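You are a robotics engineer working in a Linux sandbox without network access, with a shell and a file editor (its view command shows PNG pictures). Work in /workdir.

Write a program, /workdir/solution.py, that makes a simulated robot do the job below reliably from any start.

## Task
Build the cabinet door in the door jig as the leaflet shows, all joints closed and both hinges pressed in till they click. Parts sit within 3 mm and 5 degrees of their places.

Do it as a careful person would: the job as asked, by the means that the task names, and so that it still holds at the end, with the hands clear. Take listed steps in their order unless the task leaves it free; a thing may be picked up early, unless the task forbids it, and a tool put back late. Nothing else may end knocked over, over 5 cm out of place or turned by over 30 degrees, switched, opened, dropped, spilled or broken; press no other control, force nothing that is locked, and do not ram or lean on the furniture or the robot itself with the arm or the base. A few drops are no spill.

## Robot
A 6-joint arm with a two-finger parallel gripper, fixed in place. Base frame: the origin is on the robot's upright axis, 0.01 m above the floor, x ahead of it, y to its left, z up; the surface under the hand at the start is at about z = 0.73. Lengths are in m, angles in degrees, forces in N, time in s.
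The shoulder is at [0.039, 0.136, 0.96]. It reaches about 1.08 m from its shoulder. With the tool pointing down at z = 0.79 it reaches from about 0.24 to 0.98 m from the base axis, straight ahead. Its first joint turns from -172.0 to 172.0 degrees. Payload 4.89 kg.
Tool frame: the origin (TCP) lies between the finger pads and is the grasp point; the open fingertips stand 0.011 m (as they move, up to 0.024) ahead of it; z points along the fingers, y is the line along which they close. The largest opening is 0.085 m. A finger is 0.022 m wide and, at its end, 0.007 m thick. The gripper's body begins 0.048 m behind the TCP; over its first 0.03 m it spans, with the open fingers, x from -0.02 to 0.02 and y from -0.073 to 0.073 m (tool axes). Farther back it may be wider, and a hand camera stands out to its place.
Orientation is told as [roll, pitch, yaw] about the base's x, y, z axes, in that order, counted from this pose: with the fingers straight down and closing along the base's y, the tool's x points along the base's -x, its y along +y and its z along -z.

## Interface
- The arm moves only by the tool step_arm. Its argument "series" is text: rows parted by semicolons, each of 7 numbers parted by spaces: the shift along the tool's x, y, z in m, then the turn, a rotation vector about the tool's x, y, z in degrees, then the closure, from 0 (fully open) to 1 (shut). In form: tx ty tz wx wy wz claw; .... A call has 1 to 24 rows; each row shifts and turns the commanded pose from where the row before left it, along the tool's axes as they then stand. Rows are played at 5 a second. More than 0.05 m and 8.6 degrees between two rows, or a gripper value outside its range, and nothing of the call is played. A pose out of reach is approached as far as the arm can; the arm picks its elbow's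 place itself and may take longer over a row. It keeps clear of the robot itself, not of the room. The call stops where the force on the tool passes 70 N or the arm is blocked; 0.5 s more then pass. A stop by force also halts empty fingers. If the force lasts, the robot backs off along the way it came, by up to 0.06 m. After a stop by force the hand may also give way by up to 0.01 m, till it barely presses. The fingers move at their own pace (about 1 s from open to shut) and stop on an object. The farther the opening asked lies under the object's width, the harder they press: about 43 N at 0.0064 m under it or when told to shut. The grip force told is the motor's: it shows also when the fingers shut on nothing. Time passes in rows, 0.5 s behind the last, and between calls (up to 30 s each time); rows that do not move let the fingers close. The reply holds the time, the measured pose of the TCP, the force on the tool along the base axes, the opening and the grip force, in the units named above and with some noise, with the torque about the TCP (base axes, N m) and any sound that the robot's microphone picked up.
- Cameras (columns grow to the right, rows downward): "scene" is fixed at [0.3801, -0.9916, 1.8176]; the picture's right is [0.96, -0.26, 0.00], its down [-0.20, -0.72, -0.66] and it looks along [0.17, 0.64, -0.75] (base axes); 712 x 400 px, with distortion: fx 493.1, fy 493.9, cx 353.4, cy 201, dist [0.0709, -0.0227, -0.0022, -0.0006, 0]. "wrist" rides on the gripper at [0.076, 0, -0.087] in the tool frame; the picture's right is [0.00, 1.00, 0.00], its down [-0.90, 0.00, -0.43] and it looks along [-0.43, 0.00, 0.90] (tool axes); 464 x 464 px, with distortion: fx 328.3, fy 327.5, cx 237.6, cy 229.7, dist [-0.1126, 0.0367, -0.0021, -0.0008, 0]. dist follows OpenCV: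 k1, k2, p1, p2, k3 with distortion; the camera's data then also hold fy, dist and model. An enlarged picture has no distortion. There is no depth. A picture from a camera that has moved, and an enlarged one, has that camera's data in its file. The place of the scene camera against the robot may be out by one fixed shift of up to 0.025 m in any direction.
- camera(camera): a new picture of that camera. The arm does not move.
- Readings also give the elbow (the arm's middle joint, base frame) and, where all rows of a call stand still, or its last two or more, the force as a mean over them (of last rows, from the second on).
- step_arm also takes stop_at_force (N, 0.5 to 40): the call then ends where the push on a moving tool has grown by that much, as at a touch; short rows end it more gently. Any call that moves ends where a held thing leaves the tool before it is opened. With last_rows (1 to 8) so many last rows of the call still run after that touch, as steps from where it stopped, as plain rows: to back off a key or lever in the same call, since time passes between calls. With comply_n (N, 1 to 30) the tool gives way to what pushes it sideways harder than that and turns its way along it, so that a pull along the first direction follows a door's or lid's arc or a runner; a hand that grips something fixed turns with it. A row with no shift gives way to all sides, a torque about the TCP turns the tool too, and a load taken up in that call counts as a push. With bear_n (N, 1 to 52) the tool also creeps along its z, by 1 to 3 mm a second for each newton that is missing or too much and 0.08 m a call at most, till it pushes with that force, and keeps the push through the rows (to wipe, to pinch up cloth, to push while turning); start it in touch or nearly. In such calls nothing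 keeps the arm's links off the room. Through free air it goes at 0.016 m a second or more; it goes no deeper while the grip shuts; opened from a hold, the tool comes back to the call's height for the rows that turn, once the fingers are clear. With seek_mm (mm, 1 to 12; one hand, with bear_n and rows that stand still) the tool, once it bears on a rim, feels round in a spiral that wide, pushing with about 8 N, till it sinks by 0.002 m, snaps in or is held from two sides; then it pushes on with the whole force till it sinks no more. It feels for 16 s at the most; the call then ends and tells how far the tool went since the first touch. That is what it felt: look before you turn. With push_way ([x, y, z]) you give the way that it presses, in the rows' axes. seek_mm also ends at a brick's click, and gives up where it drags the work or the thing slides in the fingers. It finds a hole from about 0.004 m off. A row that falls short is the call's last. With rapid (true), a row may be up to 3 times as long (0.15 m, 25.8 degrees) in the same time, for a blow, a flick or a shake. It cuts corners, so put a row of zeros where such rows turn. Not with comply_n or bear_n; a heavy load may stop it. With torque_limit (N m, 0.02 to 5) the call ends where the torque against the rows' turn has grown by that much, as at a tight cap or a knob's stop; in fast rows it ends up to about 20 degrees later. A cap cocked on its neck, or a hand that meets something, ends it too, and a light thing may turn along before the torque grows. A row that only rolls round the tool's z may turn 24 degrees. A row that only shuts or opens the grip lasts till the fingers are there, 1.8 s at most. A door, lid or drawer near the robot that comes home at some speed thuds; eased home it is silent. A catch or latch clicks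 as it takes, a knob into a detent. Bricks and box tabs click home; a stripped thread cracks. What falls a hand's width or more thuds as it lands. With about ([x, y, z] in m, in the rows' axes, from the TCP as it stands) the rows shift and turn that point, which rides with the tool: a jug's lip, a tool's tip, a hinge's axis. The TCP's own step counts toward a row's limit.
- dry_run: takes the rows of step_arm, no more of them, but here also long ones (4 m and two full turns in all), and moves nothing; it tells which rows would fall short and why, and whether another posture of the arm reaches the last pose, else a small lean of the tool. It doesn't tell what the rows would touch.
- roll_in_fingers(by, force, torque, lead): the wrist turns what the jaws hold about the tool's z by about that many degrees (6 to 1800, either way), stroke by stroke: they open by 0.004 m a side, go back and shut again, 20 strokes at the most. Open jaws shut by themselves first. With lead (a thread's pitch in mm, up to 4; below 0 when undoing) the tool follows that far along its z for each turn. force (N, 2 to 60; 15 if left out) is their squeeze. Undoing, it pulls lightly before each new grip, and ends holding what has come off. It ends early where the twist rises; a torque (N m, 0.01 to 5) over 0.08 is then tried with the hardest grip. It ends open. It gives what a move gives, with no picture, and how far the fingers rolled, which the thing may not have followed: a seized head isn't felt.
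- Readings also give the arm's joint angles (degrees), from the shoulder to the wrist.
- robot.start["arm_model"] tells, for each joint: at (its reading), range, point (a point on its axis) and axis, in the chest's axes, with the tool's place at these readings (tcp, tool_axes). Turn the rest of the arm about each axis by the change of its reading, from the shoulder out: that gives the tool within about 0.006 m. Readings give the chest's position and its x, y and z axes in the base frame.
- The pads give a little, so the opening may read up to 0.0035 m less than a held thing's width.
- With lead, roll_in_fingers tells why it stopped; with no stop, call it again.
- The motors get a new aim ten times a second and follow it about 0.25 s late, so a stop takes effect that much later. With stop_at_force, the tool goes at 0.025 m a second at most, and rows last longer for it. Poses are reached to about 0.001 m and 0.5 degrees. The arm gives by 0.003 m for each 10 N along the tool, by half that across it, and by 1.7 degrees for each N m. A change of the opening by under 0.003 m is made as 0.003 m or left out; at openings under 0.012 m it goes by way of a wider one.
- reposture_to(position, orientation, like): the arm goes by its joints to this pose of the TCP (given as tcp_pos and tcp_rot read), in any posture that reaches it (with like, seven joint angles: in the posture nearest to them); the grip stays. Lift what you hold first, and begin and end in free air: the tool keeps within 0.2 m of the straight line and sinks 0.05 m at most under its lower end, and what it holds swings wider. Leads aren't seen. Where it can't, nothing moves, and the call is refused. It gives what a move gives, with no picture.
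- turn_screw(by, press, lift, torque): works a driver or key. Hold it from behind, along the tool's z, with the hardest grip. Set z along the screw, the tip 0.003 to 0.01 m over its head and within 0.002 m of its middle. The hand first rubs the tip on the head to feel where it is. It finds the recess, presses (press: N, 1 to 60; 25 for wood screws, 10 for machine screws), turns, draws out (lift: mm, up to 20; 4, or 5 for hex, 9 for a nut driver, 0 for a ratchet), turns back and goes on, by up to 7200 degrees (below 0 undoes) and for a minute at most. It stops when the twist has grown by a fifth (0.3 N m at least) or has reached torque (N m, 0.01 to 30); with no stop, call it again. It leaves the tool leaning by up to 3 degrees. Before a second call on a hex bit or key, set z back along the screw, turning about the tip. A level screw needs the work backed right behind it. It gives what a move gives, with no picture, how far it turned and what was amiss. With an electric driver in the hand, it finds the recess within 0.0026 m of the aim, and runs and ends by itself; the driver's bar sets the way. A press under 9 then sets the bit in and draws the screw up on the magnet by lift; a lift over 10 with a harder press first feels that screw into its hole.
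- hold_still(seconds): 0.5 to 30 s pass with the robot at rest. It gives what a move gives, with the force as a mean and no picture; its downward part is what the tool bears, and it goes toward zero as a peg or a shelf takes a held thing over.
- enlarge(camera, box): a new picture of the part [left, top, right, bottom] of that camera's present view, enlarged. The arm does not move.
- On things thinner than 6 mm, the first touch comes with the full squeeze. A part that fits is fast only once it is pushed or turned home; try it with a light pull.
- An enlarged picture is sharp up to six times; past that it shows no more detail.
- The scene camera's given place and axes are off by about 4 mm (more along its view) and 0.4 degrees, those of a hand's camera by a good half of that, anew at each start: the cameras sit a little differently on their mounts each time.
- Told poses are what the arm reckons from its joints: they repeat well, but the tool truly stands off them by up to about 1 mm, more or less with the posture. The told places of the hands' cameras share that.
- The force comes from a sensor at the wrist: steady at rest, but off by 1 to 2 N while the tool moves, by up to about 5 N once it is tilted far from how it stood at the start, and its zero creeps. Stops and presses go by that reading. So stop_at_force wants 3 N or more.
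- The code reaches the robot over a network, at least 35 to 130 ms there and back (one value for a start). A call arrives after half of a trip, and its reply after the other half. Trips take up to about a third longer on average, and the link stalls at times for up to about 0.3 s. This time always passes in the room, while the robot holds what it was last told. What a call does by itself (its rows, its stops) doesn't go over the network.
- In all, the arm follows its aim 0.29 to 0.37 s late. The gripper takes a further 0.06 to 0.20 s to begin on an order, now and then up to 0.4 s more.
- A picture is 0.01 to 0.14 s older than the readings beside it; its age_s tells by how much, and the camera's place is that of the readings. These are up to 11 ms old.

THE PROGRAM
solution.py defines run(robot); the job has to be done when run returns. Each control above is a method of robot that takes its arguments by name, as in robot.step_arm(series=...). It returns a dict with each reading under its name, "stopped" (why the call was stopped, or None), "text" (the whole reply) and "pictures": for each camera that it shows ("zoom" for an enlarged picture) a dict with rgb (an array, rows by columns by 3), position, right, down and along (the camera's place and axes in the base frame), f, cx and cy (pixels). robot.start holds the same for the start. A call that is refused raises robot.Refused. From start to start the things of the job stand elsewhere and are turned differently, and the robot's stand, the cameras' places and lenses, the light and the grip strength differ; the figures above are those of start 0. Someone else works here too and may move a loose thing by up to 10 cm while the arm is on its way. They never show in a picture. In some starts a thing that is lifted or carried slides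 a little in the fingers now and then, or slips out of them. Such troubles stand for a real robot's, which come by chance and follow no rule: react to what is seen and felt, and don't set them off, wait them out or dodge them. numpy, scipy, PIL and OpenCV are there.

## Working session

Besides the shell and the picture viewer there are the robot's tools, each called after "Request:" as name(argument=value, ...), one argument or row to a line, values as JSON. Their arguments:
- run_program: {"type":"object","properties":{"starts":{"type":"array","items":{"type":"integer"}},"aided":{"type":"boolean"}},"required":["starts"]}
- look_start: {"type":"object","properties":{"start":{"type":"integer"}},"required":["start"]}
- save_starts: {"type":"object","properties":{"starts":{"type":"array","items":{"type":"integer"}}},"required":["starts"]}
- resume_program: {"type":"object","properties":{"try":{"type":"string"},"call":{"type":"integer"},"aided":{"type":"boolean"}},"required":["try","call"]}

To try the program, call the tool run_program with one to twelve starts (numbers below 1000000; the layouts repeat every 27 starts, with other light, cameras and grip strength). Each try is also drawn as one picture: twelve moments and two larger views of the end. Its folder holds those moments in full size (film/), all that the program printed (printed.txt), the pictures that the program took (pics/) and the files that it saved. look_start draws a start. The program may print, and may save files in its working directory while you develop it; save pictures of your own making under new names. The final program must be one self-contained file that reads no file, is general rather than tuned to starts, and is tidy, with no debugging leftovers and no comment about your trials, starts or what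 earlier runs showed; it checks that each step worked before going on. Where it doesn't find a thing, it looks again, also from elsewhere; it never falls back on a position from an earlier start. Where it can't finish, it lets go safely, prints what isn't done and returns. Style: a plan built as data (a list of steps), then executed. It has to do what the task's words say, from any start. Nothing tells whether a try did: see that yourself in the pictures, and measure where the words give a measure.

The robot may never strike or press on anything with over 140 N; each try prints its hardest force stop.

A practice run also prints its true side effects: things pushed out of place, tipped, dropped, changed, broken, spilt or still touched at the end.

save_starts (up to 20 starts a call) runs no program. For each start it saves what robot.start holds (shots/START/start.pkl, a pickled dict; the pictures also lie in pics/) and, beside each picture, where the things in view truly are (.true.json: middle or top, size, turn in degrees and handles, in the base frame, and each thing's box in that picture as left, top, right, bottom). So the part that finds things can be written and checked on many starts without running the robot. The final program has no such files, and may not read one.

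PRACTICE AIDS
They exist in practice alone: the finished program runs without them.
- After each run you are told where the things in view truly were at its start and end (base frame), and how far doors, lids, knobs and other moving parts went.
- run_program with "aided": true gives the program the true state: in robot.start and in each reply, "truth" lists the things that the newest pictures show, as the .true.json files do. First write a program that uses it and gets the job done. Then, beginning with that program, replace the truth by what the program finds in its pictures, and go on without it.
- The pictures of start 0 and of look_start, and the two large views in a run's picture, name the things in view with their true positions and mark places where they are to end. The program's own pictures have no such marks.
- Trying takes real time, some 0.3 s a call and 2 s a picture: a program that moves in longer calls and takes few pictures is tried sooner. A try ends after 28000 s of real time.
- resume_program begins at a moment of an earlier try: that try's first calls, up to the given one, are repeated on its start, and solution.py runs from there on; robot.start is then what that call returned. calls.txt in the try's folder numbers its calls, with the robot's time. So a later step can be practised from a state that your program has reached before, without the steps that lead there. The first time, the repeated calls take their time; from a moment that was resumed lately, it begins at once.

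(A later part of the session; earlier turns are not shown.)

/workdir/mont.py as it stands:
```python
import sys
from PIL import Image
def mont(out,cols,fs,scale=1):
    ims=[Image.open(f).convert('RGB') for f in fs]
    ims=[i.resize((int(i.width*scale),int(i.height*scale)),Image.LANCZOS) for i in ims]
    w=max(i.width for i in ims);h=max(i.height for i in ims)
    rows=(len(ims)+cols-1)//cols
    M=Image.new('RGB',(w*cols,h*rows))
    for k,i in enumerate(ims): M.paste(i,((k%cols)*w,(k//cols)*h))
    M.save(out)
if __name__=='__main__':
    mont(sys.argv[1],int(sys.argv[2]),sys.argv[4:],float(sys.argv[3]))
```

Request:
run_program(
  starts=[1024,1025,1026,1027,1028,1029,1030,1031,1032,1033,1034,1035],
)

```text
start 1024: the program ran to its end; ended at 1219 s after 828 calls; force stops 0; side effects: none; picture: runs/060_start1024/film.png
truly, at the start (base frame, m): plain stile middle [0.619, 0.016, 0.772], turned 89.0 degrees; end rail middle [0.457, 0.391, 0.756], turned 128.0 degrees; end rail middle [0.494, 0.232, 0.756], turned 73.0 degrees; center rail middle [0.802, 0.151, 0.756], turned 24.0 degrees; door slat middle [0.524, -0.338, 0.777], turned -89.0 degrees; door slat middle [0.56, -0.339, 0.777], turned -89.0 degrees; door slat middle [0.596, -0.339, 0.777], turned -89.0 degrees; door slat middle [0.632, -0.336, 0.777], turned -89.0 degrees; door slat middle [0.668, -0.338, 0.777], turned -89.0 degrees; door slat middle [0.704, -0.333, 0.777], turned -89.0 degrees; door slat middle [0.74, -0.335, 0.777], turned -89.0 degrees; door slat middle [0.776, -0.336, 0.777], turned -89.0 degrees; hinge stile middle [0.521, -0.009, 0.756], turned 98.0 degrees; cup hinge middle [0.584, 0.455, 0.757], turned 39.0 degrees; cup hinge middle [0.844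, 0.207, 0.757], turned -131.0 degrees; slat block middle [0.65, -0.337, 0.758], turned -89.0 degrees
truly, at the end (base frame, m): plain stile middle [0.711, 0.0, 0.784], turned 91.0 degrees; end rail middle [0.715, -0.169, 0.881], turned 91.0 degrees; end rail middle [0.707, 0.17, 0.881], turned -89.0 degrees; center rail middle [0.711, 0.0, 0.881], turned 91.0 degrees; door slat middle [0.713, -0.082, 0.939], turned 91.0 degrees; door slat middle [0.713, -0.082, 0.9], turned 91.0 degrees; door slat middle [0.713, -0.082, 0.86], turned 91.0 degrees; door slat middle [0.713, -0.082, 0.821], turned 91.0 degrees; door slat middle [0.71, 0.083, 0.939], turned 91.0 degrees; door slat middle [0.71, 0.082, 0.9], turned 91.0 degrees; door slat middle [0.71, 0.082, 0.86], turned 91.0 degrees; door slat middle [0.709, 0.082, 0.821], turned 91.0 degrees; hinge stile middle [0.711, 0.0, 0.978], turned -89.0 degrees; cup hinge middle [0.673, 0.105, 0.981], turned -89.0 degrees; cup hinge middle [0.677, -0.105, 0.981], turned -89.0 degrees
The door is built.

start 1025: the program ran to its end; ended at 1279 s after 806 calls; force stops 0; side effects: none; picture: runs/060_start1025/film.png
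truly, at the start (base frame, m): plain stile middle [0.622, -0.053, 0.761], turned -88.0 degrees; end rail middle [0.573, 0.467, 0.745], turned 168.0 degrees; end rail middle [0.727, 0.194, 0.757], turned -90.0 degrees; center rail middle [0.656, 0.127, 0.745], turned 174.0 degrees; door slat middle [0.598, -0.358, 0.765], turned -111.0 degrees; door slat middle [0.631, -0.372, 0.765], turned -111.0 degrees; door slat middle [0.664, -0.386, 0.765], turned -111.0 degrees; door slat middle [0.699, -0.397, 0.765], turned -111.0 degrees; door slat middle [0.731, -0.412, 0.765], turned -111.0 degrees; door slat middle [0.767, -0.421, 0.765], turned -111.0 degrees; door slat middle [0.799, -0.437, 0.765], turned -111.0 degrees; door slat middle [0.832, -0.452, 0.765], turned -111.0 degrees; hinge stile middle [0.542, 0.001, 0.745], turned 86.0 degrees; cup hinge middle [0.632, 0.425, 0.746], turned 5.0 degrees; cup hinge middle [0.506, 0.336, 0.746], turned 139.0 degrees; slat block middle [0.715, -0.404, 0.747], turned -111.0 degrees
truly, at the end (base frame, m): plain stile middle [0.718, -0.052, 0.773], turned -92.0 degrees; end rail middle [0.711, -0.222, 0.87], turned 88.0 degrees; end rail middle [0.725, 0.118, 0.87], turned -92.0 degrees; center rail middle [0.718, -0.052, 0.87], turned 88.0 degrees; door slat middle [0.714, -0.134, 0.928], turned -93.0 degrees; door slat middle [0.715, -0.134, 0.888], turned -93.0 degrees; door slat middle [0.715, -0.134, 0.849], turned -92.0 degrees; door slat middle [0.714, -0.135, 0.809], turned -92.0 degrees; door slat middle [0.721, 0.031, 0.928], turned -93.0 degrees; door slat middle [0.721, 0.031, 0.888], turned -93.0 degrees; door slat middle [0.722, 0.031, 0.849], turned -93.0 degrees; door slat middle [0.721, 0.03,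 0.809], turned -92.0 degrees; hinge stile middle [0.718, -0.052, 0.967], turned -92.0 degrees; cup hinge middle [0.677, -0.155, 0.97], turned -92.0 degrees; cup hinge middle [0.686, 0.054, 0.97], turned -92.0 degrees
fit the left hinge: the cup hinge slipped out of the fingers
The door is built.

start 1026: the program ran to its end; ended at 1113 s after 699 calls; force stops 0; side effects: none; picture: runs/060_start1026/film.png
truly, at the start (base frame, m): plain stile middle [0.677, -0.087, 0.766], turned -90.0 degrees; end rail middle [0.8, 0.35, 0.75], turned 81.0 degrees; end rail middle [0.873, 0.219, 0.75], turned 16.0 degrees; center rail middle [0.581, 0.094, 0.76], turned -166.0 degrees; door slat middle [0.554, -0.495, 0.771], turned -84.0 degrees; door slat middle [0.59, -0.492, 0.771], turned -84.0 degrees; door slat middle [0.626, -0.489, 0.771], turned -84.0 degrees; door slat middle [0.662, -0.483, 0.771], turned -84.0 degrees; door slat middle [0.698, -0.482, 0.771], turned -84.0 degrees; door slat middle [0.733, -0.474, 0.771], turned -84.0 degrees; door slat middle [0.769, -0.473, 0.771], turned -84.0 degrees; door slat middle [0.805, -0.471, 0.771], turned -84.0 degrees; hinge stile middle [0.582, -0.076, 0.75], turned -76.0 degrees; cup hinge middle [0.544, 0.377, 0.751], turned 21.0 degrees; cup hinge middle [0.651, 0.367, 0.751], turned 50.0 degrees
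truly, at the end (base frame, m): plain stile middle [0.757, -0.106, 0.778], turned -87.0 degrees; end rail middle [0.75, 0.064, 0.875], turned -87.0 degrees; end rail middle [0.766, -0.276, 0.875], turned 93.0 degrees; center rail middle [0.758, -0.106, 0.875], turned -87.0 degrees; door slat middle [0.761, -0.189, 0.933], turned 92.0 degrees; door slat middle [0.762, -0.189, 0.893], turned 92.0 degrees; door slat middle [0.762, -0.189, 0.854], turned 93.0 degrees; door slat middle [0.761, -0.188, 0.815], turned 93.0 degrees; door slat middle [0.754, -0.024, 0.933], turned 92.0 degrees; door slat middle [0.754, -0.024, 0.893], turned 92.0 degrees; door slat middle [0.754, -0.024, 0.854], turned 93.0 degrees; door slat middle [0.753, -0.024, 0.815], turned 93.0 degrees; hinge stile middle [0.757, -0.106, 0.972], turned -87.0 degrees; cup hinge middle [0.726, -0.213, 0.975], turned -87.0 degrees; cup hinge middle [0.717, -0.003, 0.975], turned -87.0 degrees
The door is built.

start 1027: the program ran to its end; ended at 1365 s after 832 calls; force stops 0; side effects: none; picture: runs/060_start1027/film.png
truly, at the start (base frame, m): plain stile middle [0.644, -0.046, 0.761], turned -84.0 degrees; end rail middle [0.513, 0.39, 0.745], turned 9.0 degrees; end rail middle [0.832, -0.046, 0.754], turned 133.0 degrees; center rail middle [0.684, -0.033, 0.745], turned -175.0 degrees; door slat middle [0.595, -0.364, 0.766], turned -90.0 degrees; door slat middle [0.631, -0.365, 0.766], turned -90.0 degrees; door slat middle [0.667, -0.366, 0.766], turned -90.0 degrees; door slat middle [0.703, -0.364, 0.766], turned -90.0 degrees; door slat middle [0.739, -0.367, 0.766], turned -90.0 degrees; door slat middle [0.775, -0.363, 0.766], turned -90.0 degrees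; door slat middle [0.811, -0.366, 0.766], turned -90.0 degrees; door slat middle [0.847, -0.368, 0.766], turned -90.0 degrees; hinge stile middle [0.531, -0.039, 0.745], turned -85.0 degrees; cup hinge middle [0.517, 0.285, 0.746], turned -105.0 degrees; cup hinge middle [0.812, 0.358, 0.746], turned 32.0 degrees; rail block middle [0.668, 0.23, 0.752], turned -90.0 degrees
truly, at the end (base frame, m): plain stile middle [0.756, -0.048, 0.773], turned -85.0 degrees; end rail middle [0.74, 0.121, 0.87], turned -84.0 degrees; end rail middle [0.772, -0.218, 0.87], turned 95.0 degrees; center rail middle [0.756, -0.049, 0.87], turned -85.0 degrees; door slat middle [0.764, -0.13, 0.928], turned 95.0 degrees; door slat middle [0.764, -0.13, 0.888], turned 95.0 degrees; door slat middle [0.764, -0.131, 0.849], turned -85.0 degrees; door slat middle [0.764, -0.131, 0.81], turned 95.0 degrees; door slat middle [0.748, 0.034, 0.928], turned 95.0 degrees; door slat middle [0.748, 0.033, 0.888], turned 95.0 degrees; door slat middle [0.748, 0.033, 0.849], turned -85.0 degrees; door slat middle [0.748, 0.034, 0.81], turned 95.0 degrees; hinge stile middle [0.756, -0.049, 0.967], turned -85.0 degrees; cup hinge middle [0.73, -0.157, 0.969], turned -85.0 degrees; cup hinge middle [0.71, 0.052, 0.969], turned -85.0 degrees
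fit the plain stile: the end rail is not where it was
fit the center rail: the center rail slipped out of the fingers
fit the left slat 2: the slat slipped out of the fingers
fit the right slat 2: the slat slipped out of the fingers
fit the right slat 2: the slat slipped out of the fingers
The door is built.

start 1028: the program ran to its end; ended at 1557 s after 974 calls; force stops 0; side effects: none; picture: runs/060_start1028/film.png
truly, at the start (base frame, m): plain stile middle [0.671, -0.252, 0.771], turned -94.0 degrees; end rail middle [0.858, 0.201, 0.755], turned 96.0 degrees; end rail middle [0.853, -0.096, 0.763], turned 167.0 degrees; center rail middle [0.911, -0.219, 0.755], turned -32.0 degrees; door slat middle [0.57, -0.558, 0.776], turned -105.0 degrees; door slat middle [0.605, -0.569, 0.776], turned -105.0 degrees; door slat middle [0.639, -0.579, 0.776], turned -105.0 degrees; door slat middle [0.674, -0.587, 0.776], turned -105.0 degrees; door slat middle [0.708, -0.599, 0.776], turned -105.0 degrees; door slat middle [0.744, -0.604, 0.776], turned -105.0 degrees; door slat middle [0.778, -0.617, 0.776], turned -105.0 degrees; door slat middle [0.812, -0.628, 0.776], turned -105.0 degrees; hinge stile middle [0.568, -0.205, 0.755], turned -97.0 degrees; cup hinge middle [0.719, 0.245, 0.756], turned -66.0 degrees; cup hinge middle [0.939, 0.139, 0.756], turned 2.0 degrees; rail block middle [0.747, 0.051, 0.762], turned -95.0 degrees
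truly, at the end (base frame, m): plain stile middle [0.772, -0.252, 0.783], turned 85.0 degrees; end rail middle [0.786, -0.083, 0.88], turned -95.0 degrees; end rail middle [0.759, -0.422, 0.88], turned 85.0 degrees; center rail middle [0.772, -0.252, 0.88], turned 85.0 degrees; door slat middle [0.766, -0.335, 0.938], turned -95.0 degrees; door slat middle [0.765, -0.335, 0.899], turned -95.0 degrees; door slat middle [0.766, -0.335, 0.859], turned -95.0 degrees; door slat middle [0.765, -0.335, 0.82], turned -95.0 degrees; door slat middle [0.779, -0.171, 0.938], turned -95.0 degrees; door slat middle [0.779, -0.171, 0.899], turned -95.0 degrees; door slat middle [0.778, -0.171, 0.859], turned -95.0 degrees; door slat middle [0.779, -0.17, 0.82], turned 85.0 degrees; hinge stile middle [0.772, -0.252, 0.977], turned -95.0 degrees; cup hinge middle [0.744, -0.145, 0.98], turned -95.0 degrees; cup hinge middle [0.727, -0.354, 0.98], turned -95.0 degrees
fit the right hinge: the cup hinge slipped out of the fingers
fit the right hinge: the cup hinge slipped out of the fingers
fit the left hinge: the cup hinge is not seen under the fingers
fit the left hinge: the cup hinge slipped out of the fingers
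fit the left hinge: the cup hinge is not seen under the fingers
The door is built.

start 1029: the program ran to its end; ended at 1369 s after 823 calls; force stops 0; side effects: none; picture: runs/060_start1029/film.png
truly, at the start (base frame, m): plain stile middle [0.599, -0.103, 0.755], turned -87.0 degrees; end rail middle [0.719, -0.079, 0.752], turned 155.0 degrees; end rail middle [0.606, 0.428, 0.74], turned 74.0 degrees; center rail middle [0.837, 0.208, 0.74], turned 163.0 degrees; door slat middle [0.662, -0.424, 0.76], turned -95.0 degrees; door slat middle [0.698, -0.428, 0.76], turned -95.0 degrees; door slat middle [0.734, -0.432, 0.76], turned -95.0 degrees; door slat middle [0.77, -0.433, 0.76], turned -95.0 degrees; door slat middle [0.805, -0.439, 0.76], turned -95.0 degrees; door slat middle [0.841, -0.437, 0.76], turned -95.0 degrees; door slat middle [0.877, -0.444, 0.76], turned -95.0 degrees; door slat middle [0.913, -0.449, 0.76], turned -95.0 degrees; hinge stile middle [0.525, -0.02, 0.74], turned -84.0 degrees; cup hinge middle [0.479, 0.267, 0.74], turned 7.0 degrees; cup hinge middle [0.717, 0.313, 0.74], turned 16.0 degrees; rail block middle [0.66, 0.221, 0.746], turned -85.0 degrees
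truly, at the end (base frame, m): plain stile middle [0.734, -0.074, 0.767], turned -85.0 degrees; end rail middle [0.72, 0.096, 0.864], turned -85.0 degrees; end rail middle [0.749, -0.243, 0.864], turned 95.0 degrees; center rail middle [0.735, -0.074, 0.864], turned -85.0 degrees; door slat middle [0.742, -0.156, 0.883], turned 95.0 degrees; door slat middle [0.742, -0.156, 0.844], turned 95.0 degrees; door slat middle [0.741, -0.155, 0.804], turned 95.0 degrees; door slat middle [0.728, 0.009, 0.923], turned 94.0 degrees; door slat middle [0.728, 0.008, 0.883], turned 95.0 degrees; door slat middle [0.728, 0.009, 0.844], turned 95.0 degrees; door slat middle [0.728, 0.009, 0.804], turned 95.0 degrees; door slat middle [0.742, -0.156, 0.923], turned -85.0 degrees; hinge stile middle [0.734, -0.074, 0.962], turned -85.0 degrees; cup hinge middle [0.707, -0.181, 0.964], turned -85.0 degrees; cup hinge middle [0.69, 0.028, 0.964], turned -85.0 degrees
fit the right rail: the end rail slipped out of the fingers
fit the left slat 1: the slat slipped out of the fingers
The door is built.

start 1030: the program ran to its end; ended at 2408 s after 1090 calls; force stops 0; side effects: none; picture: runs/060_start1030/film.png
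truly, at the start (base frame, m): plain stile middle [0.705, -0.205, 0.774], turned -84.0 degrees; end rail middle [0.927, -0.008, 0.759], turned 152.0 degrees; end rail middle [0.9, -0.173, 0.766], turned 83.0 degrees; center rail middle [0.741, -0.169, 0.766], turned 9.0 degrees; door slat middle [0.682, -0.513, 0.779], turned -88.0 degrees; door slat middle [0.718, -0.513, 0.779], turned -88.0 degrees; door slat middle [0.754, -0.512, 0.779], turned -88.0 degrees; door slat middle [0.79, -0.509, 0.779], turned -88.0 degrees; door slat middle [0.826, -0.511, 0.779], turned -88.0 degrees; door slat middle [0.862, -0.505, 0.779], turned -88.0 degrees; door slat middle [0.898, -0.507, 0.779], turned -88.0 degrees; door slat middle [0.934, -0.508, 0.779], turned -88.0 degrees; hinge stile middle [0.598, -0.22, 0.759], turned 90.0 degrees; cup hinge middle [0.747, 0.24, 0.759], turned -159.0 degrees; cup hinge middle [0.599, 0.056, 0.759], turned 20.0 degrees; rail block middle [0.797, 0.088, 0.765], turned -100.0 degrees
truly, at the end (base frame, m): 
fit the hinge stile: the hinge stile slipped out of the fingers
fit the hinge stile: the hinge stile is not in its seat
fit the hinge stile: the hinge stile slipped out of the fingers
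fit the hinge stile: the hinge stile cannot be gripped as it lies
fit the hinge stile: the hinge stile cannot be gripped as it lies
fit the hinge stile: the hinge stile cannot be gripped as it lies
fit the hinge stile: the hinge stile cannot be gripped as it lies
fit the hinge stile: the hinge stile cannot be gripped as it lies
fit the hinge stile: the hinge stile cannot be gripped as it lies
fit the hinge stile: the hinge stile cannot be gripped as it lies
fit the hinge stile: the hinge stile cannot be gripped as it lies
fit the hinge stile: the hinge stile cannot be gripped as it lies
fit the hinge stile: the hinge stile cannot be gripped as it lies
fit the hinge stile: the hinge stile cannot be gripped as it lies
fit the hinge stile: the hinge stile cannot be gripped as it lies
fit the hinge stile: the hinge stile cannot be gripped as it lies
fit the hinge stile: the hinge stile cannot be gripped as it lies
fit the hinge stile: the hinge stile cannot be gripped as it lies
fit the hinge stile: the hinge stile cannot be gripped as it lies
fit the hinge stile: the hinge stile cannot be gripped as it lies
Not done: fit the hinge stile; fit the right hinge; fit the left hinge; check the door

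start 1031: the program ran to its end; ended at 1175 s after 737 calls; force stops 0; side effects: none; picture: runs/060_start1031/film.png
truly, at the start (base frame, m): plain stile middle [0.747, -0.165, 0.77], turned 100.0 degrees; end rail middle [0.903, -0.098, 0.764], turned -62.0 degrees; end rail middle [0.752, 0.027, 0.77], turned -169.0 degrees; center rail middle [0.806, 0.351, 0.755], turned -13.0 degrees; door slat middle [0.624, -0.439, 0.775], turned -93.0 degrees; door slat middle [0.66, -0.442, 0.775], turned -93.0 degrees; door slat middle [0.696, -0.445, 0.775], turned -93.0 degrees; door slat middle [0.732, -0.445, 0.775], turned -93.0 degrees; door slat middle [0.768, -0.45, 0.775], turned -93.0 degrees; door slat middle [0.804, -0.448, 0.775], turned -93.0 degrees; door slat middle [0.84, -0.454, 0.775], turned -93.0 degrees; door slat middle [0.876, -0.458, 0.775], turned -93.0 degrees; hinge stile middle [0.642, -0.148, 0.755], turned -88.0 degrees; cup hinge middle [0.879, 0.341, 0.755], turned 127.0 degrees; cup hinge middle [0.646, 0.392, 0.755], turned 16.0 degrees
truly, at the end (base frame, m): plain stile middle [0.827, -0.105, 0.782], turned 91.0 degrees; end rail middle [0.828, -0.276, 0.879], turned 91.0 degrees; end rail middle [0.825, 0.064, 0.879], turned -89.0 degrees; center rail middle [0.827, -0.106, 0.879], turned 91.0 degrees; door slat middle [0.828, -0.188, 0.938], turned -90.0 degrees; door slat middle [0.828, -0.188, 0.898], turned -90.0 degrees; door slat middle [0.828, -0.188, 0.859], turned -90.0 degrees; door slat middle [0.828, -0.188, 0.819], turned -89.0 degrees; door slat middle [0.826, -0.023, 0.938], turned -90.0 degrees; door slat middle [0.826, -0.023, 0.898], turned -90.0 degrees; door slat middle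 [0.827, -0.022, 0.859], turned -89.0 degrees; door slat middle [0.826, -0.023, 0.819], turned -90.0 degrees; hinge stile middle [0.826, -0.106, 0.977], turned -89.0 degrees; cup hinge middle [0.789, -0.001, 0.98], turned -89.0 degrees; cup hinge middle [0.791, -0.211, 0.98], turned -89.0 degrees
The door is built.

start 1032: the program ran to its end; ended at 1612 s after 967 calls; force stops 0; side effects: none; picture: runs/060_start1032/film.png
truly, at the start (base frame, m): plain stile middle [0.671, -0.247, 0.767], turned 88.0 degrees; end rail middle [0.901, 0.137, 0.751], turned 18.0 degrees; end rail middle [0.783, -0.26, 0.763], turned -78.0 degrees; center rail middle [0.914, -0.164, 0.751], turned -141.0 degrees; door slat middle [0.576, -0.567, 0.771], turned -101.0 degrees; door slat middle [0.611, -0.576, 0.771], turned -101.0 degrees; door slat middle [0.646, -0.584, 0.771], turned -101.0 degrees; door slat middle [0.682, -0.589, 0.771], turned -101.0 degrees; door slat middle [0.717, -0.599, 0.771], turned -101.0 degrees; door slat middle [0.753, -0.601, 0.771], turned -101.0 degrees; door slat middle [0.787, -0.612, 0.771], turned -101.0 degrees; door slat middle [0.822, -0.621, 0.771], turned -101.0 degrees; hinge stile middle [0.582, -0.209, 0.751], turned -91.0 degrees; cup hinge middle [0.591, 0.181, 0.752], turned 16.0 degrees; cup hinge middle [0.706, 0.257, 0.752], turned -63.0 degrees
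truly, at the end (base frame, m): plain stile middle [0.755, -0.276, 0.779], turned 84.0 degrees; end rail middle [0.772, -0.107, 0.876], turned -96.0 degrees; end rail middle [0.738, -0.446, 0.876], turned 84.0 degrees; center rail middle [0.755, -0.277, 0.876], turned 84.0 degrees; door slat middle [0.747, -0.359, 0.934], turned -96.0 degrees; door slat middle [0.747, -0.359, 0.894], turned -96.0 degrees; door slat middle [0.747, -0.358, 0.855], turned -96.0 degrees; door slat middle [0.746, -0.359, 0.815], turned -96.0 degrees; door slat middle [0.763, -0.195, 0.934], turned -96.0 degrees; door slat middle [0.763, -0.194, 0.894], turned -96.0 degrees; door slat middle [0.763, -0.194, 0.855], turned -96.0 degrees; door slat middle [0.763, -0.195, 0.815], turned -96.0 degrees; hinge stile middle [0.754, -0.277, 0.973], turned -96.0 degrees; cup hinge middle [0.729, -0.169, 0.976], turned -96.0 degrees; cup hinge middle [0.708, -0.378, 0.976], turned -96.0 degrees
fit the hinge stile: the hinge stile slipped out of the fingers
fit the hinge stile: the hinge stile slipped out of the fingers
fit the right hinge: the cup hinge slipped out of the fingers
fit the left hinge: the cup hinge slipped out of the fingers
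fit the left hinge: the cup hinge is not seen under the fingers
fit the left hinge: the cup hinge is not where it was
fit the left hinge: the cup hinge is not seen under the fingers
The door is built.

start 1033: the program ran to its end; ended at 1247 s after 827 calls; force stops 0; side effects: none; picture: runs/060_start1033/film.png
truly, at the start (base frame, m): plain stile middle [0.771, -0.08, 0.757], turned -82.0 degrees; end rail middle [0.639, 0.235, 0.742], turned 11.0 degrees; end rail middle [0.921, 0.294, 0.742], turned -162.0 degrees; center rail middle [0.727, 0.367, 0.742], turned 88.0 degrees; door slat middle [0.719, -0.425, 0.762], turned -86.0 degrees; door slat middle [0.755, -0.423, 0.762], turned -86.0 degrees; door slat middle [0.791, -0.421, 0.762], turned -86.0 degrees; door slat middle [0.827, -0.416, 0.762], turned -86.0 degrees; door slat middle [0.863, -0.417, 0.762], turned -86.0 degrees; door slat middle [0.898, -0.41, 0.762], turned -86.0 degrees; door slat middle [0.935, -0.41, 0.762], turned -86.0 degrees; door slat middle [0.971, -0.409, 0.762], turned -86.0 degrees; hinge stile middle [0.644, -0.083, 0.742], turned -89.0 degrees; cup hinge middle [0.681, 0.426, 0.742], turned 88.0 degrees; cup hinge middle [0.908, 0.116, 0.77], turned 54.0 degrees; rail block middle [0.785, 0.241, 0.748], turned -86.0 degrees
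truly, at the end (base frame, m): plain stile middle [0.854, -0.054, 0.769], turned -86.0 degrees; end rail middle [0.843, 0.116, 0.866], turned -86.0 degrees; end rail middle [0.866, -0.224, 0.866], turned 94.0 degrees; center rail middle [0.855, -0.054, 0.866], turned -86.0 degrees; door slat middle [0.86, -0.137, 0.925], turned -86.0 degrees; door slat middle [0.86, -0.136, 0.885], turned -86.0 degrees; door slat middle [0.86, -0.137, 0.846], turned -86.0 degrees; door slat middle [0.86, -0.137, 0.806], turned -86.0 degrees; door slat middle [0.849, 0.028, 0.925], turned -87.0 degrees; door slat middle [0.849, 0.028, 0.885], turned -87.0 degrees; door slat middle [0.849, 0.029, 0.846], turned -86.0 degrees; door slat middle [0.849, 0.028, 0.806], turned -86.0 degrees; hinge stile middle [0.854, -0.054, 0.964], turned -86.0 degrees; cup hinge middle [0.811, 0.048, 0.966], turned -86.0 degrees; cup hinge middle [0.825, -0.161, 0.966], turned -86.0 degrees
fit the plain stile: the cup hinge is not seen under the fingers
The door is built.

start 1034: the program ran to its end; ended at 1121 s after 741 calls; force stops 0; side effects: none; picture: runs/060_start1034/film.png
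truly, at the start (base frame, m): plain stile middle [0.751, -0.147, 0.769], turned -96.0 degrees; end rail middle [0.737, 0.329, 0.753], turned 4.0 degrees; end rail middle [0.912, 0.318, 0.753], turned 26.0 degrees; center rail middle [0.684, 0.077, 0.753], turned 89.0 degrees; door slat middle [0.623, -0.469, 0.773], turned -96.0 degrees; door slat middle [0.659, -0.474, 0.773], turned -96.0 degrees; door slat middle [0.694, -0.479, 0.773], turned -96.0 degrees; door slat middle [0.73, -0.481, 0.773], turned -96.0 degrees; door slat middle [0.766, -0.488, 0.773], turned -96.0 degrees; door slat middle [0.802, -0.488, 0.773], turned -96.0 degrees; door slat middle [0.837, -0.495, 0.773], turned -96.0 degrees; door slat middle [0.873, -0.501, 0.773], turned -96.0 degrees; hinge stile middle [0.647, -0.161, 0.753], turned -86.0 degrees; cup hinge middle [0.805, 0.356, 0.754], turned 99.0 degrees; cup hinge middle [0.68, 0.151, 0.754], turned 175.0 degrees
truly, at the end (base frame, m): plain stile middle [0.855, -0.159, 0.781], turned -96.0 degrees; end rail middle [0.836, -0.329, 0.878], turned 84.0 degrees; end rail middle [0.874, 0.01, 0.878], turned -97.0 degrees; center rail middle [0.855, -0.159, 0.878], turned -96.0 degrees; door slat middle [0.845, -0.242, 0.936], turned -97.0 degrees; door slat middle [0.846, -0.242, 0.896], turned -97.0 degrees; door slat middle [0.846, -0.242, 0.857], turned -97.0 degrees; door slat middle [0.845, -0.242, 0.817], turned -96.0 degrees; door slat middle [0.864, -0.078, 0.936], turned -97.0 degrees; door slat middle [0.864, -0.077, 0.896], turned -97.0 degrees; door slat middle [0.864, -0.078, 0.857], turned -96.0 degrees; door slat middle [0.864, -0.077, 0.817], turned -96.0 degrees; hinge stile middle [0.855, -0.16, 0.975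], turned -96.0 degrees; cup hinge middle [0.831, -0.051, 0.978], turned -96.0 degrees; cup hinge middle [0.807, -0.26, 0.978], turned -96.0 degrees
The door is built.

start 1035: the program ran to its end; ended at 1064 s after 677 calls; force stops 0; side effects: none; picture: runs/060_start1035/film.png
truly, at the start (base frame, m): plain stile middle [0.601, -0.089, 0.765], turned -90.0 degrees; end rail middle [0.511, 0.281, 0.765], turned 18.0 degrees; end rail middle [0.865, 0.132, 0.749], turned 21.0 degrees; center rail middle [0.575, 0.437, 0.749], turned -67.0 degrees; door slat middle [0.503, -0.507, 0.769], turned -90.0 degrees; door slat middle [0.539, -0.509, 0.769], turned -90.0 degrees; door slat middle [0.575, -0.51, 0.769], turned -90.0 degrees; door slat middle [0.611, -0.508, 0.769], turned -90.0 degrees; door slat middle [0.647, -0.511, 0.769], turned -90.0 degrees; door slat middle [0.683, -0.507, 0.769], turned -90.0 degrees; door slat middle [0.719, -0.511, 0.769], turned -90.0 degrees; door slat middle [0.755, -0.513, 0.769], turned -90.0 degrees; hinge stile middle [0.5, -0.078, 0.749], turned -91.0 degrees; cup hinge middle [0.809, 0.049, 0.75], turned 55.0 degrees; cup hinge middle [0.654, 0.372, 0.75], turned -81.0 degrees; rail block middle [0.663, 0.169, 0.756], turned -91.0 degrees
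truly, at the end (base frame, m): plain stile middle [0.709, -0.131, 0.777], turned -91.0 degrees; end rail middle [0.711, 0.039, 0.874], turned -91.0 degrees; end rail middle [0.707, -0.302, 0.874], turned 89.0 degrees; center rail middle [0.709, -0.131, 0.874], turned 89.0 degrees; door slat middle [0.708, -0.214, 0.932], turned 89.0 degrees; door slat middle [0.708, -0.214, 0.892], turned 89.0 degrees; door slat middle [0.708, -0.214, 0.853], turned 89.0 degrees; door slat middle [0.708, -0.214, 0.813], turned 89.0 degrees; door slat middle [0.71, -0.049, 0.932], turned 89.0 degrees; door slat middle [0.71, -0.049, 0.892], turned 89.0 degrees; door slat middle [0.71, -0.048, 0.853], turned 89.0 degrees; door slat middle [0.71, -0.049, 0.813], turned 89.0 degrees; hinge stile middle [0.709, -0.132, 0.971], turned -91.0 degrees; cup hinge middle [0.672, -0.236, 0.973], turned -91.0 degrees; cup hinge middle [0.674, -0.026, 0.973], turned -91.0 degrees
The door is built.
```

```bash
cd /workdir && cmp solution.py bak/solution_059.py && echo same && cat runs/060_start1030/printed.txt | head -80 && wc -l runs/060_start1030/calls.txt
```

```text
same
fit the hinge stile: the hinge stile slipped out of the fingers
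fit the hinge stile: the hinge stile is not in its seat
fit the hinge stile: the hinge stile slipped out of the fingers
fit the hinge stile: the hinge stile cannot be gripped as it lies
fit the hinge stile: the hinge stile cannot be gripped as it lies
fit the hinge stile: the hinge stile cannot be gripped as it lies
fit the hinge stile: the hinge stile cannot be gripped as it lies
fit the hinge stile: the hinge stile cannot be gripped as it lies
fit the hinge stile: the hinge stile cannot be gripped as it lies
fit the hinge stile: the hinge stile cannot be gripped as it lies
fit the hinge stile: the hinge stile cannot be gripped as it lies
fit the hinge stile: the hinge stile cannot be gripped as it lies
fit the hinge stile: the hinge stile cannot be gripped as it lies
fit the hinge stile: the hinge stile cannot be gripped as it lies
fit the hinge stile: the hinge stile cannot be gripped as it lies
fit the hinge stile: the hinge stile cannot be gripped as it lies
fit the hinge stile: the hinge stile cannot be gripped as it lies
fit the hinge stile: the hinge stile cannot be gripped as it lies
fit the hinge stile: the hinge stile cannot be gripped as it lies
fit the hinge stile: the hinge stile cannot be gripped as it lies
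Not done: fit the hinge stile; fit the right hinge; fit the left hinge; check the door
1090 runs/060_start1030/calls.txt
```

View /workdir/runs/060_start1030/film.png

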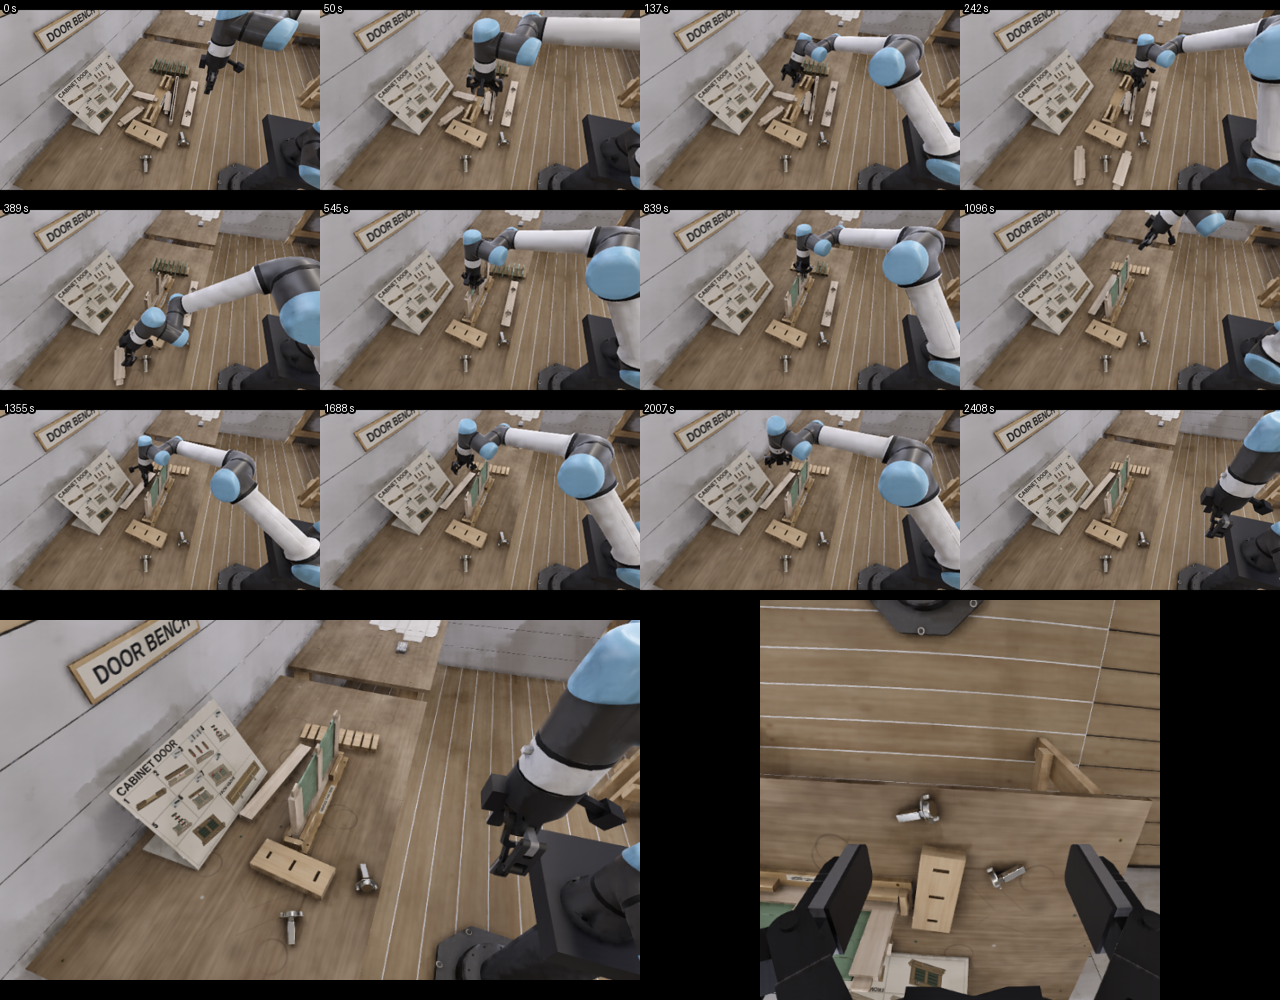

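```bash
cd /workdir && cat pc.py && cat t/pos.py && grep -c camera runs/060_start1030/calls.txt && grep -n -E "camera|enlarge" runs/060_start1030/calls.txt | awk '{print $1,$2,$3,$4,$5}' | sed -n '100,175p' | cut -c1-70
```

```text
# pc.py RUN cols scale call call ... -> t/a.png montage of the pictures taken by these calls
import sys,glob,subprocess,re
run=sys.argv[1]
calls=[int(l.split()[0]) for l in open(f'runs/{run}/calls.txt') if 'enlarge' in l]
pics=sorted(glob.glob(f'runs/{run}/pics/*_zoom.png'),key=lambda p:int(re.findall(r'(\d+)_zoom',p)[0]))
m=dict(zip(calls[len(calls)-len(pics):],pics)); want=[]
for a in sys.argv[4:]:
    r=[int(x) for x in a.split('-')]; want+=[c for c in range(r[0],r[-1]+1) if c in m]
print(want,len(calls),len(pics)); subprocess.run(['python3','mont.py','t/a.png',sys.argv[2],sys.argv[3]]+[m[c] for c in want])
import glob,re,json,numpy as np,sys
run=sys.argv[1]; a,b=int(sys.argv[2]),int(sys.argv[3])
L=[l.split() for l in open(f'runs/{run}/calls.txt')]
calls=[int(l[0]) for l in L if l[3]=='enlarge']
pics=sorted(glob.glob(f'runs/{run}/pics/*_zoom.json'),key=lambda p:int(re.findall(r'(\d+)_zoom',p)[0]))
m=dict(zip(calls,pics)); last=None
for c in calls:
    if a<=c<=b:
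        j=json.load(open(m[c])); p=np.array(j['position'])
        if p[2]<1.3 and (last is None or np.abs(p-last).max()>0.002):
            v=np.array(j['along'])-0.2*np.array(j['down']); print(c,p.round(2),(p+v*(0.76-p[2])/v[2]).round(2)[:2],end=' | ')
        last=p
0
```

```bash
cd /workdir; wc -l src/*
```

```text
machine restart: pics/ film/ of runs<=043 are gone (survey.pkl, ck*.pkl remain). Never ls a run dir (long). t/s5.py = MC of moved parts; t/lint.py
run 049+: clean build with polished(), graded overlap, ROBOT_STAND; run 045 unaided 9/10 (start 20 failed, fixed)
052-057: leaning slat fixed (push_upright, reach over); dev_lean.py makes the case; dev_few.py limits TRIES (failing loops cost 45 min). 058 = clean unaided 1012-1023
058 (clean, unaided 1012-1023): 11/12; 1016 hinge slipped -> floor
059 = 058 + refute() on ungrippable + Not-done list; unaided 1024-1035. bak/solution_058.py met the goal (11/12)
   101 src/a_math.py
   125 src/b_shapes.py
   180 src/c_parts.py
   183 src/d_arm.py
   289 src/e_eye.py
   115 src/f_find.py
   135 src/g_room.py
   416 src/h_bench.py
    65 src/i_grips.py
   395 src/j_hands.py
   425 src/k_build.py
    36 src/l_plan.py
  2465 total
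```

```bash
cd /workdir && awk '$2>1000 && $2<1500 || 0' runs/060_start1030/calls.txt | head -5; sed -n '1,3p' runs/060_start1030/calls.txt | cut -c1-120; python3 t/pos.py 060_start1030 480 900
```

```text
603 1000.4 s step_arm
604 1000.5 s enlarge
605 1000.6 s enlarge
606 1000.7 s enlarge
607 1000.9 s enlarge
1 3.6 s step_arm
2 3.7 s enlarge
3 6.8 s step_arm
480 [ 0.81 -0.2   1.14] [ 0.8  -0.29] | 483 [ 0.81 -0.2   1.12] [ 0.8  -0.29] | 493 [ 0.81 -0.2   1.12] [ 0.8  -0.29] | 507 [ 0.64 -0.27  0.97] [ 0.87 -0.27] | 511 [ 0.67 -0.46  0.96] [ 0.77 -0.52] | 514 [ 0.71 -0.6   0.96] [ 0.76 -0.5 ] | 517 [ 0.76 -0.59  0.96] [ 0.76 -0.54] | 524 [ 0.81 -0.2   1.14] [ 0.8  -0.29] | 532 [ 0.81 -0.2   1.12] [ 0.81 -0.29] | 546 [ 0.64 -0.27  1.01] [ 0.91 -0.27] | 550 [ 0.64 -0.46  0.95] [ 0.73 -0.52] | 553 [ 0.72 -0.61  0.96] [ 0.72 -0.5 ] | 556 [ 0.72 -0.59  0.95] [ 0.72 -0.54] | 563 [ 0.81 -0.2   1.14] [ 0.8  -0.29] | 572 [ 0.81 -0.2   1.12] [ 0.81 -0.29] | 586 [ 0.64 -0.27  1.05] [ 0.95 -0.27] | 590 [ 0.6  -0.46  0.95] [ 0.69 -0.52] | 593 [ 0.73 -0.43  0.95] [ 0.68 -0.52] | 597 [ 0.68 -0.59  0.95] [ 0.68 -0.54] | 604 [ 0.81 -0.2   1.14] [ 0.8  -0.29] | 614 [ 0.81 -0.2   1.12] [ 0.81 -0.29] | 623 [ 0.81 -0.2   1.12] [ 0.8  -0.29] | 636 [ 0.64 -0.27  1.09] [ 0.99 -0.27] | 640 [ 0.56 -0.25  1.07] [ 0.6  -0.22] | 642 [ 0.52 -0.09  1.03] [ 0.6  -0.22] | 645 [ 0.6  -0.27  0.92] [ 0.6  -0.22] | 652 [ 0.71 -0.14  1.03] [261.26 -82.29] | 664 [ 0.7  -0.14  1.01] [23.2  -7.16] | 677 [ 0.58 -0.19  1.2 ] [ 1.04 -0.19] | 680 [ 0.61 -0.3   1.2 ] [ 1.01 -0.07] | 683 [ 0.61 -0.08  1.2 ] [ 1.01 -0.3 ] | 687 [ 0.66 -0.13  1.09] [ 0.81 -0.22] | 689 [ 0.81 -0.27  1.13] [ 0.81 -0.21] | 691 [ 0.81 -0.04  1.08] [ 0.81 -0.22] | 693 [ 0.65 -0.3   1.08] [ 0.81 -0.21] | 695 [ 0.81 -0.39  1.08] [ 0.81 -0.21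] | 697 [ 0.92 -0.17  1.07] [ 0.92 -0.21] | 699 [ 0.84 -0.34  1.03] [ 0.92 -0.21] | 702 [ 0.83 -0.35  1.05] [ 0.92 -0.21] | 705 [ 0.96 -0.14  0.91] [ 0.92 -0.21] | 721 [ 0.95 -0.19  1.07] [ 0.9  -0.21] | 723 [0.9  0.08 1.03] [ 0.9  -0.21] | 726 [ 0.9  -0.18  0.93] [ 0.91 -0.21] | 728 [ 0.98 -0.17  0.91] [ 0.91 -0.21] | 730 [ 0.9  -0.22  0.94] [ 0.91 -0.21] | 740 [ 0.87 -0.13  1.08] [ 0.97 -0.28] | 742 [ 0.81 -0.19  1.08] [ 0.97 -0.28] | 744 [ 0.79 -0.28  1.08] [ 0.97 -0.28] | 746 [ 0.81 -0.37  1.08] [ 0.97 -0.27] | 748 [ 0.94 -0.24  1.13] [ 0.96 -0.28] | 750 [ 0.94 -0.19  1.07] [ 0.96 -0.23] | 753 [ 0.83 -0.31  1.03] [ 0.96 -0.23] | 755 [ 0.9  -0.34  0.88] [ 0.96 -0.23] | 757 [ 0.98 -0.25  0.93] [ 0.96 -0.23] | 760 [ 0.94 -0.21  1.13] [ 0.96 -0.26] | 762 [ 0.81 -0.34  1.08] [ 0.97 -0.25] | 764 [ 0.79 -0.26  1.08] [ 0.97 -0.25] | 766 [ 0.81 -0.17  1.08] [ 0.97 -0.26] | 768 [ 0.87 -0.1   1.08] [ 0.97 -0.26] | 770 [ 0.83 -0.15  1.03] [ 0.96 -0.23] | 772 [ 0.93 -0.25  1.07] [ 0.96 -0.23] | 775 [ 0.98 -0.22  0.93] [ 0.96 -0.23] | 777 [ 0.89 -0.19  0.91] [ 0.96 -0.23] | 780 [ 0.81 -0.17  1.08] [ 0.97 -0.26] | 782 [ 0.79 -0.26  1.08] [ 0.97 -0.25] | 784 [ 0.81 -0.34  1.08] [ 0.97 -0.25] | 786 [ 0.94 -0.21  1.13] [ 0.96 -0.26] | 789 [ 0.87 -0.1   1.08] [ 0.97 -0.26] | 791 [ 0.83 -0.15  1.03] [ 0.96 -0.23] | 793 [ 0.93 -0.25  1.07] [ 0.96 -0.23] | 796 [ 0.99 -0.22  0.93] [ 0.96 -0.23] | 798 [ 0.89 -0.19  0.91] [ 0.96 -0.23] | 801 [ 0.81 -0.17  1.08] [ 0.97 -0.26] | 803 [ 0.87 -0.1   1.08] [ 0.97 -0.26] | 805 [ 0.79 -0.25  1.08] [ 0.97 -0.26] | 807 [ 0.81 -0.34  1.08] [ 0.97 -0.25] | 809 [ 0.94 -0.21  1.13] [ 0.96 -0.26] | 811 [ 0.94 -0.19  1.07] [ 0.96 -0.23] | 814 [ 0.81 -0.23  1.03] [ 0.96 -0.23] | 816 [ 0.88 -0.23  0.91] [ 0.96 -0.23] | 819 [ 0.98 -0.24  0.93] [ 0.96 -0.23] |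 822 [ 0.94 -0.21  1.13] [ 0.96 -0.26] | 824 [ 0.81 -0.34  1.08] [ 0.97 -0.25] | 826 [ 0.79 -0.25  1.08] [ 0.97 -0.25] | 828 [ 0.81 -0.17  1.08] [ 0.97 -0.26] | 830 [ 0.87 -0.1   1.08] [ 0.96 -0.26] | 832 [ 0.83 -0.15  1.03] [ 0.96 -0.23] | 834 [ 0.92 -0.25  1.07] [ 0.96 -0.23] | 837 [ 0.99 -0.22  0.93] [ 0.96 -0.23] | 839 [ 0.89 -0.19  0.91] [ 0.96 -0.23] | 842 [ 0.81 -0.17  1.08] [ 0.97 -0.26] | 844 [ 0.87 -0.1   1.08] [ 0.96 -0.26] | 846 [ 0.79 -0.26  1.08] [ 0.97 -0.26] | 848 [ 0.81 -0.34  1.08] [ 0.97 -0.25] | 850 [ 0.94 -0.21  1.13] [ 0.96 -0.26] | 852 [ 0.94 -0.19  1.07] [ 0.96 -0.23] | 855 [ 0.81 -0.23  1.03] [ 0.96 -0.23] | 857 [ 0.88 -0.23  0.91] [ 0.96 -0.23] | 860 [ 0.99 -0.24  0.93] [ 0.96 -0.23] | 863 [ 0.94 -0.21  1.13] [ 0.96 -0.26] | 865 [ 0.81 -0.34  1.08] [ 0.97 -0.25] | 867 [ 0.79 -0.26  1.08] [ 0.97 -0.25] | 869 [ 0.81 -0.17  1.08] [ 0.97 -0.26] | 871 [ 0.87 -0.1   1.08] [ 0.96 -0.26] | 873 [ 0.83 -0.15  1.03] [ 0.96 -0.23] | 875 [ 0.92 -0.25  1.07] [ 0.96 -0.23] | 878 [ 0.99 -0.22  0.93] [ 0.96 -0.23] | 880 [ 0.89 -0.19  0.91] [ 0.96 -0.23] | 883 [ 0.81 -0.17  1.08] [ 0.97 -0.26] | 885 [ 0.79 -0.26  1.08] [ 0.97 -0.26] | 887 [ 0.81 -0.34  1.08] [ 0.97 -0.25] | 889 [ 0.94 -0.21  1.13] [ 0.96 -0.26] | 892 [ 0.87 -0.1   1.08] [ 0.96 -0.26] | 894 [ 0.83 -0.15  1.03] [ 0.96 -0.23] | 896 [ 0.92 -0.25  1.07] [ 0.96 -0.23] | 899 [ 0.99 -0.22  0.93] [ 0.96 -0.23] | 
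```

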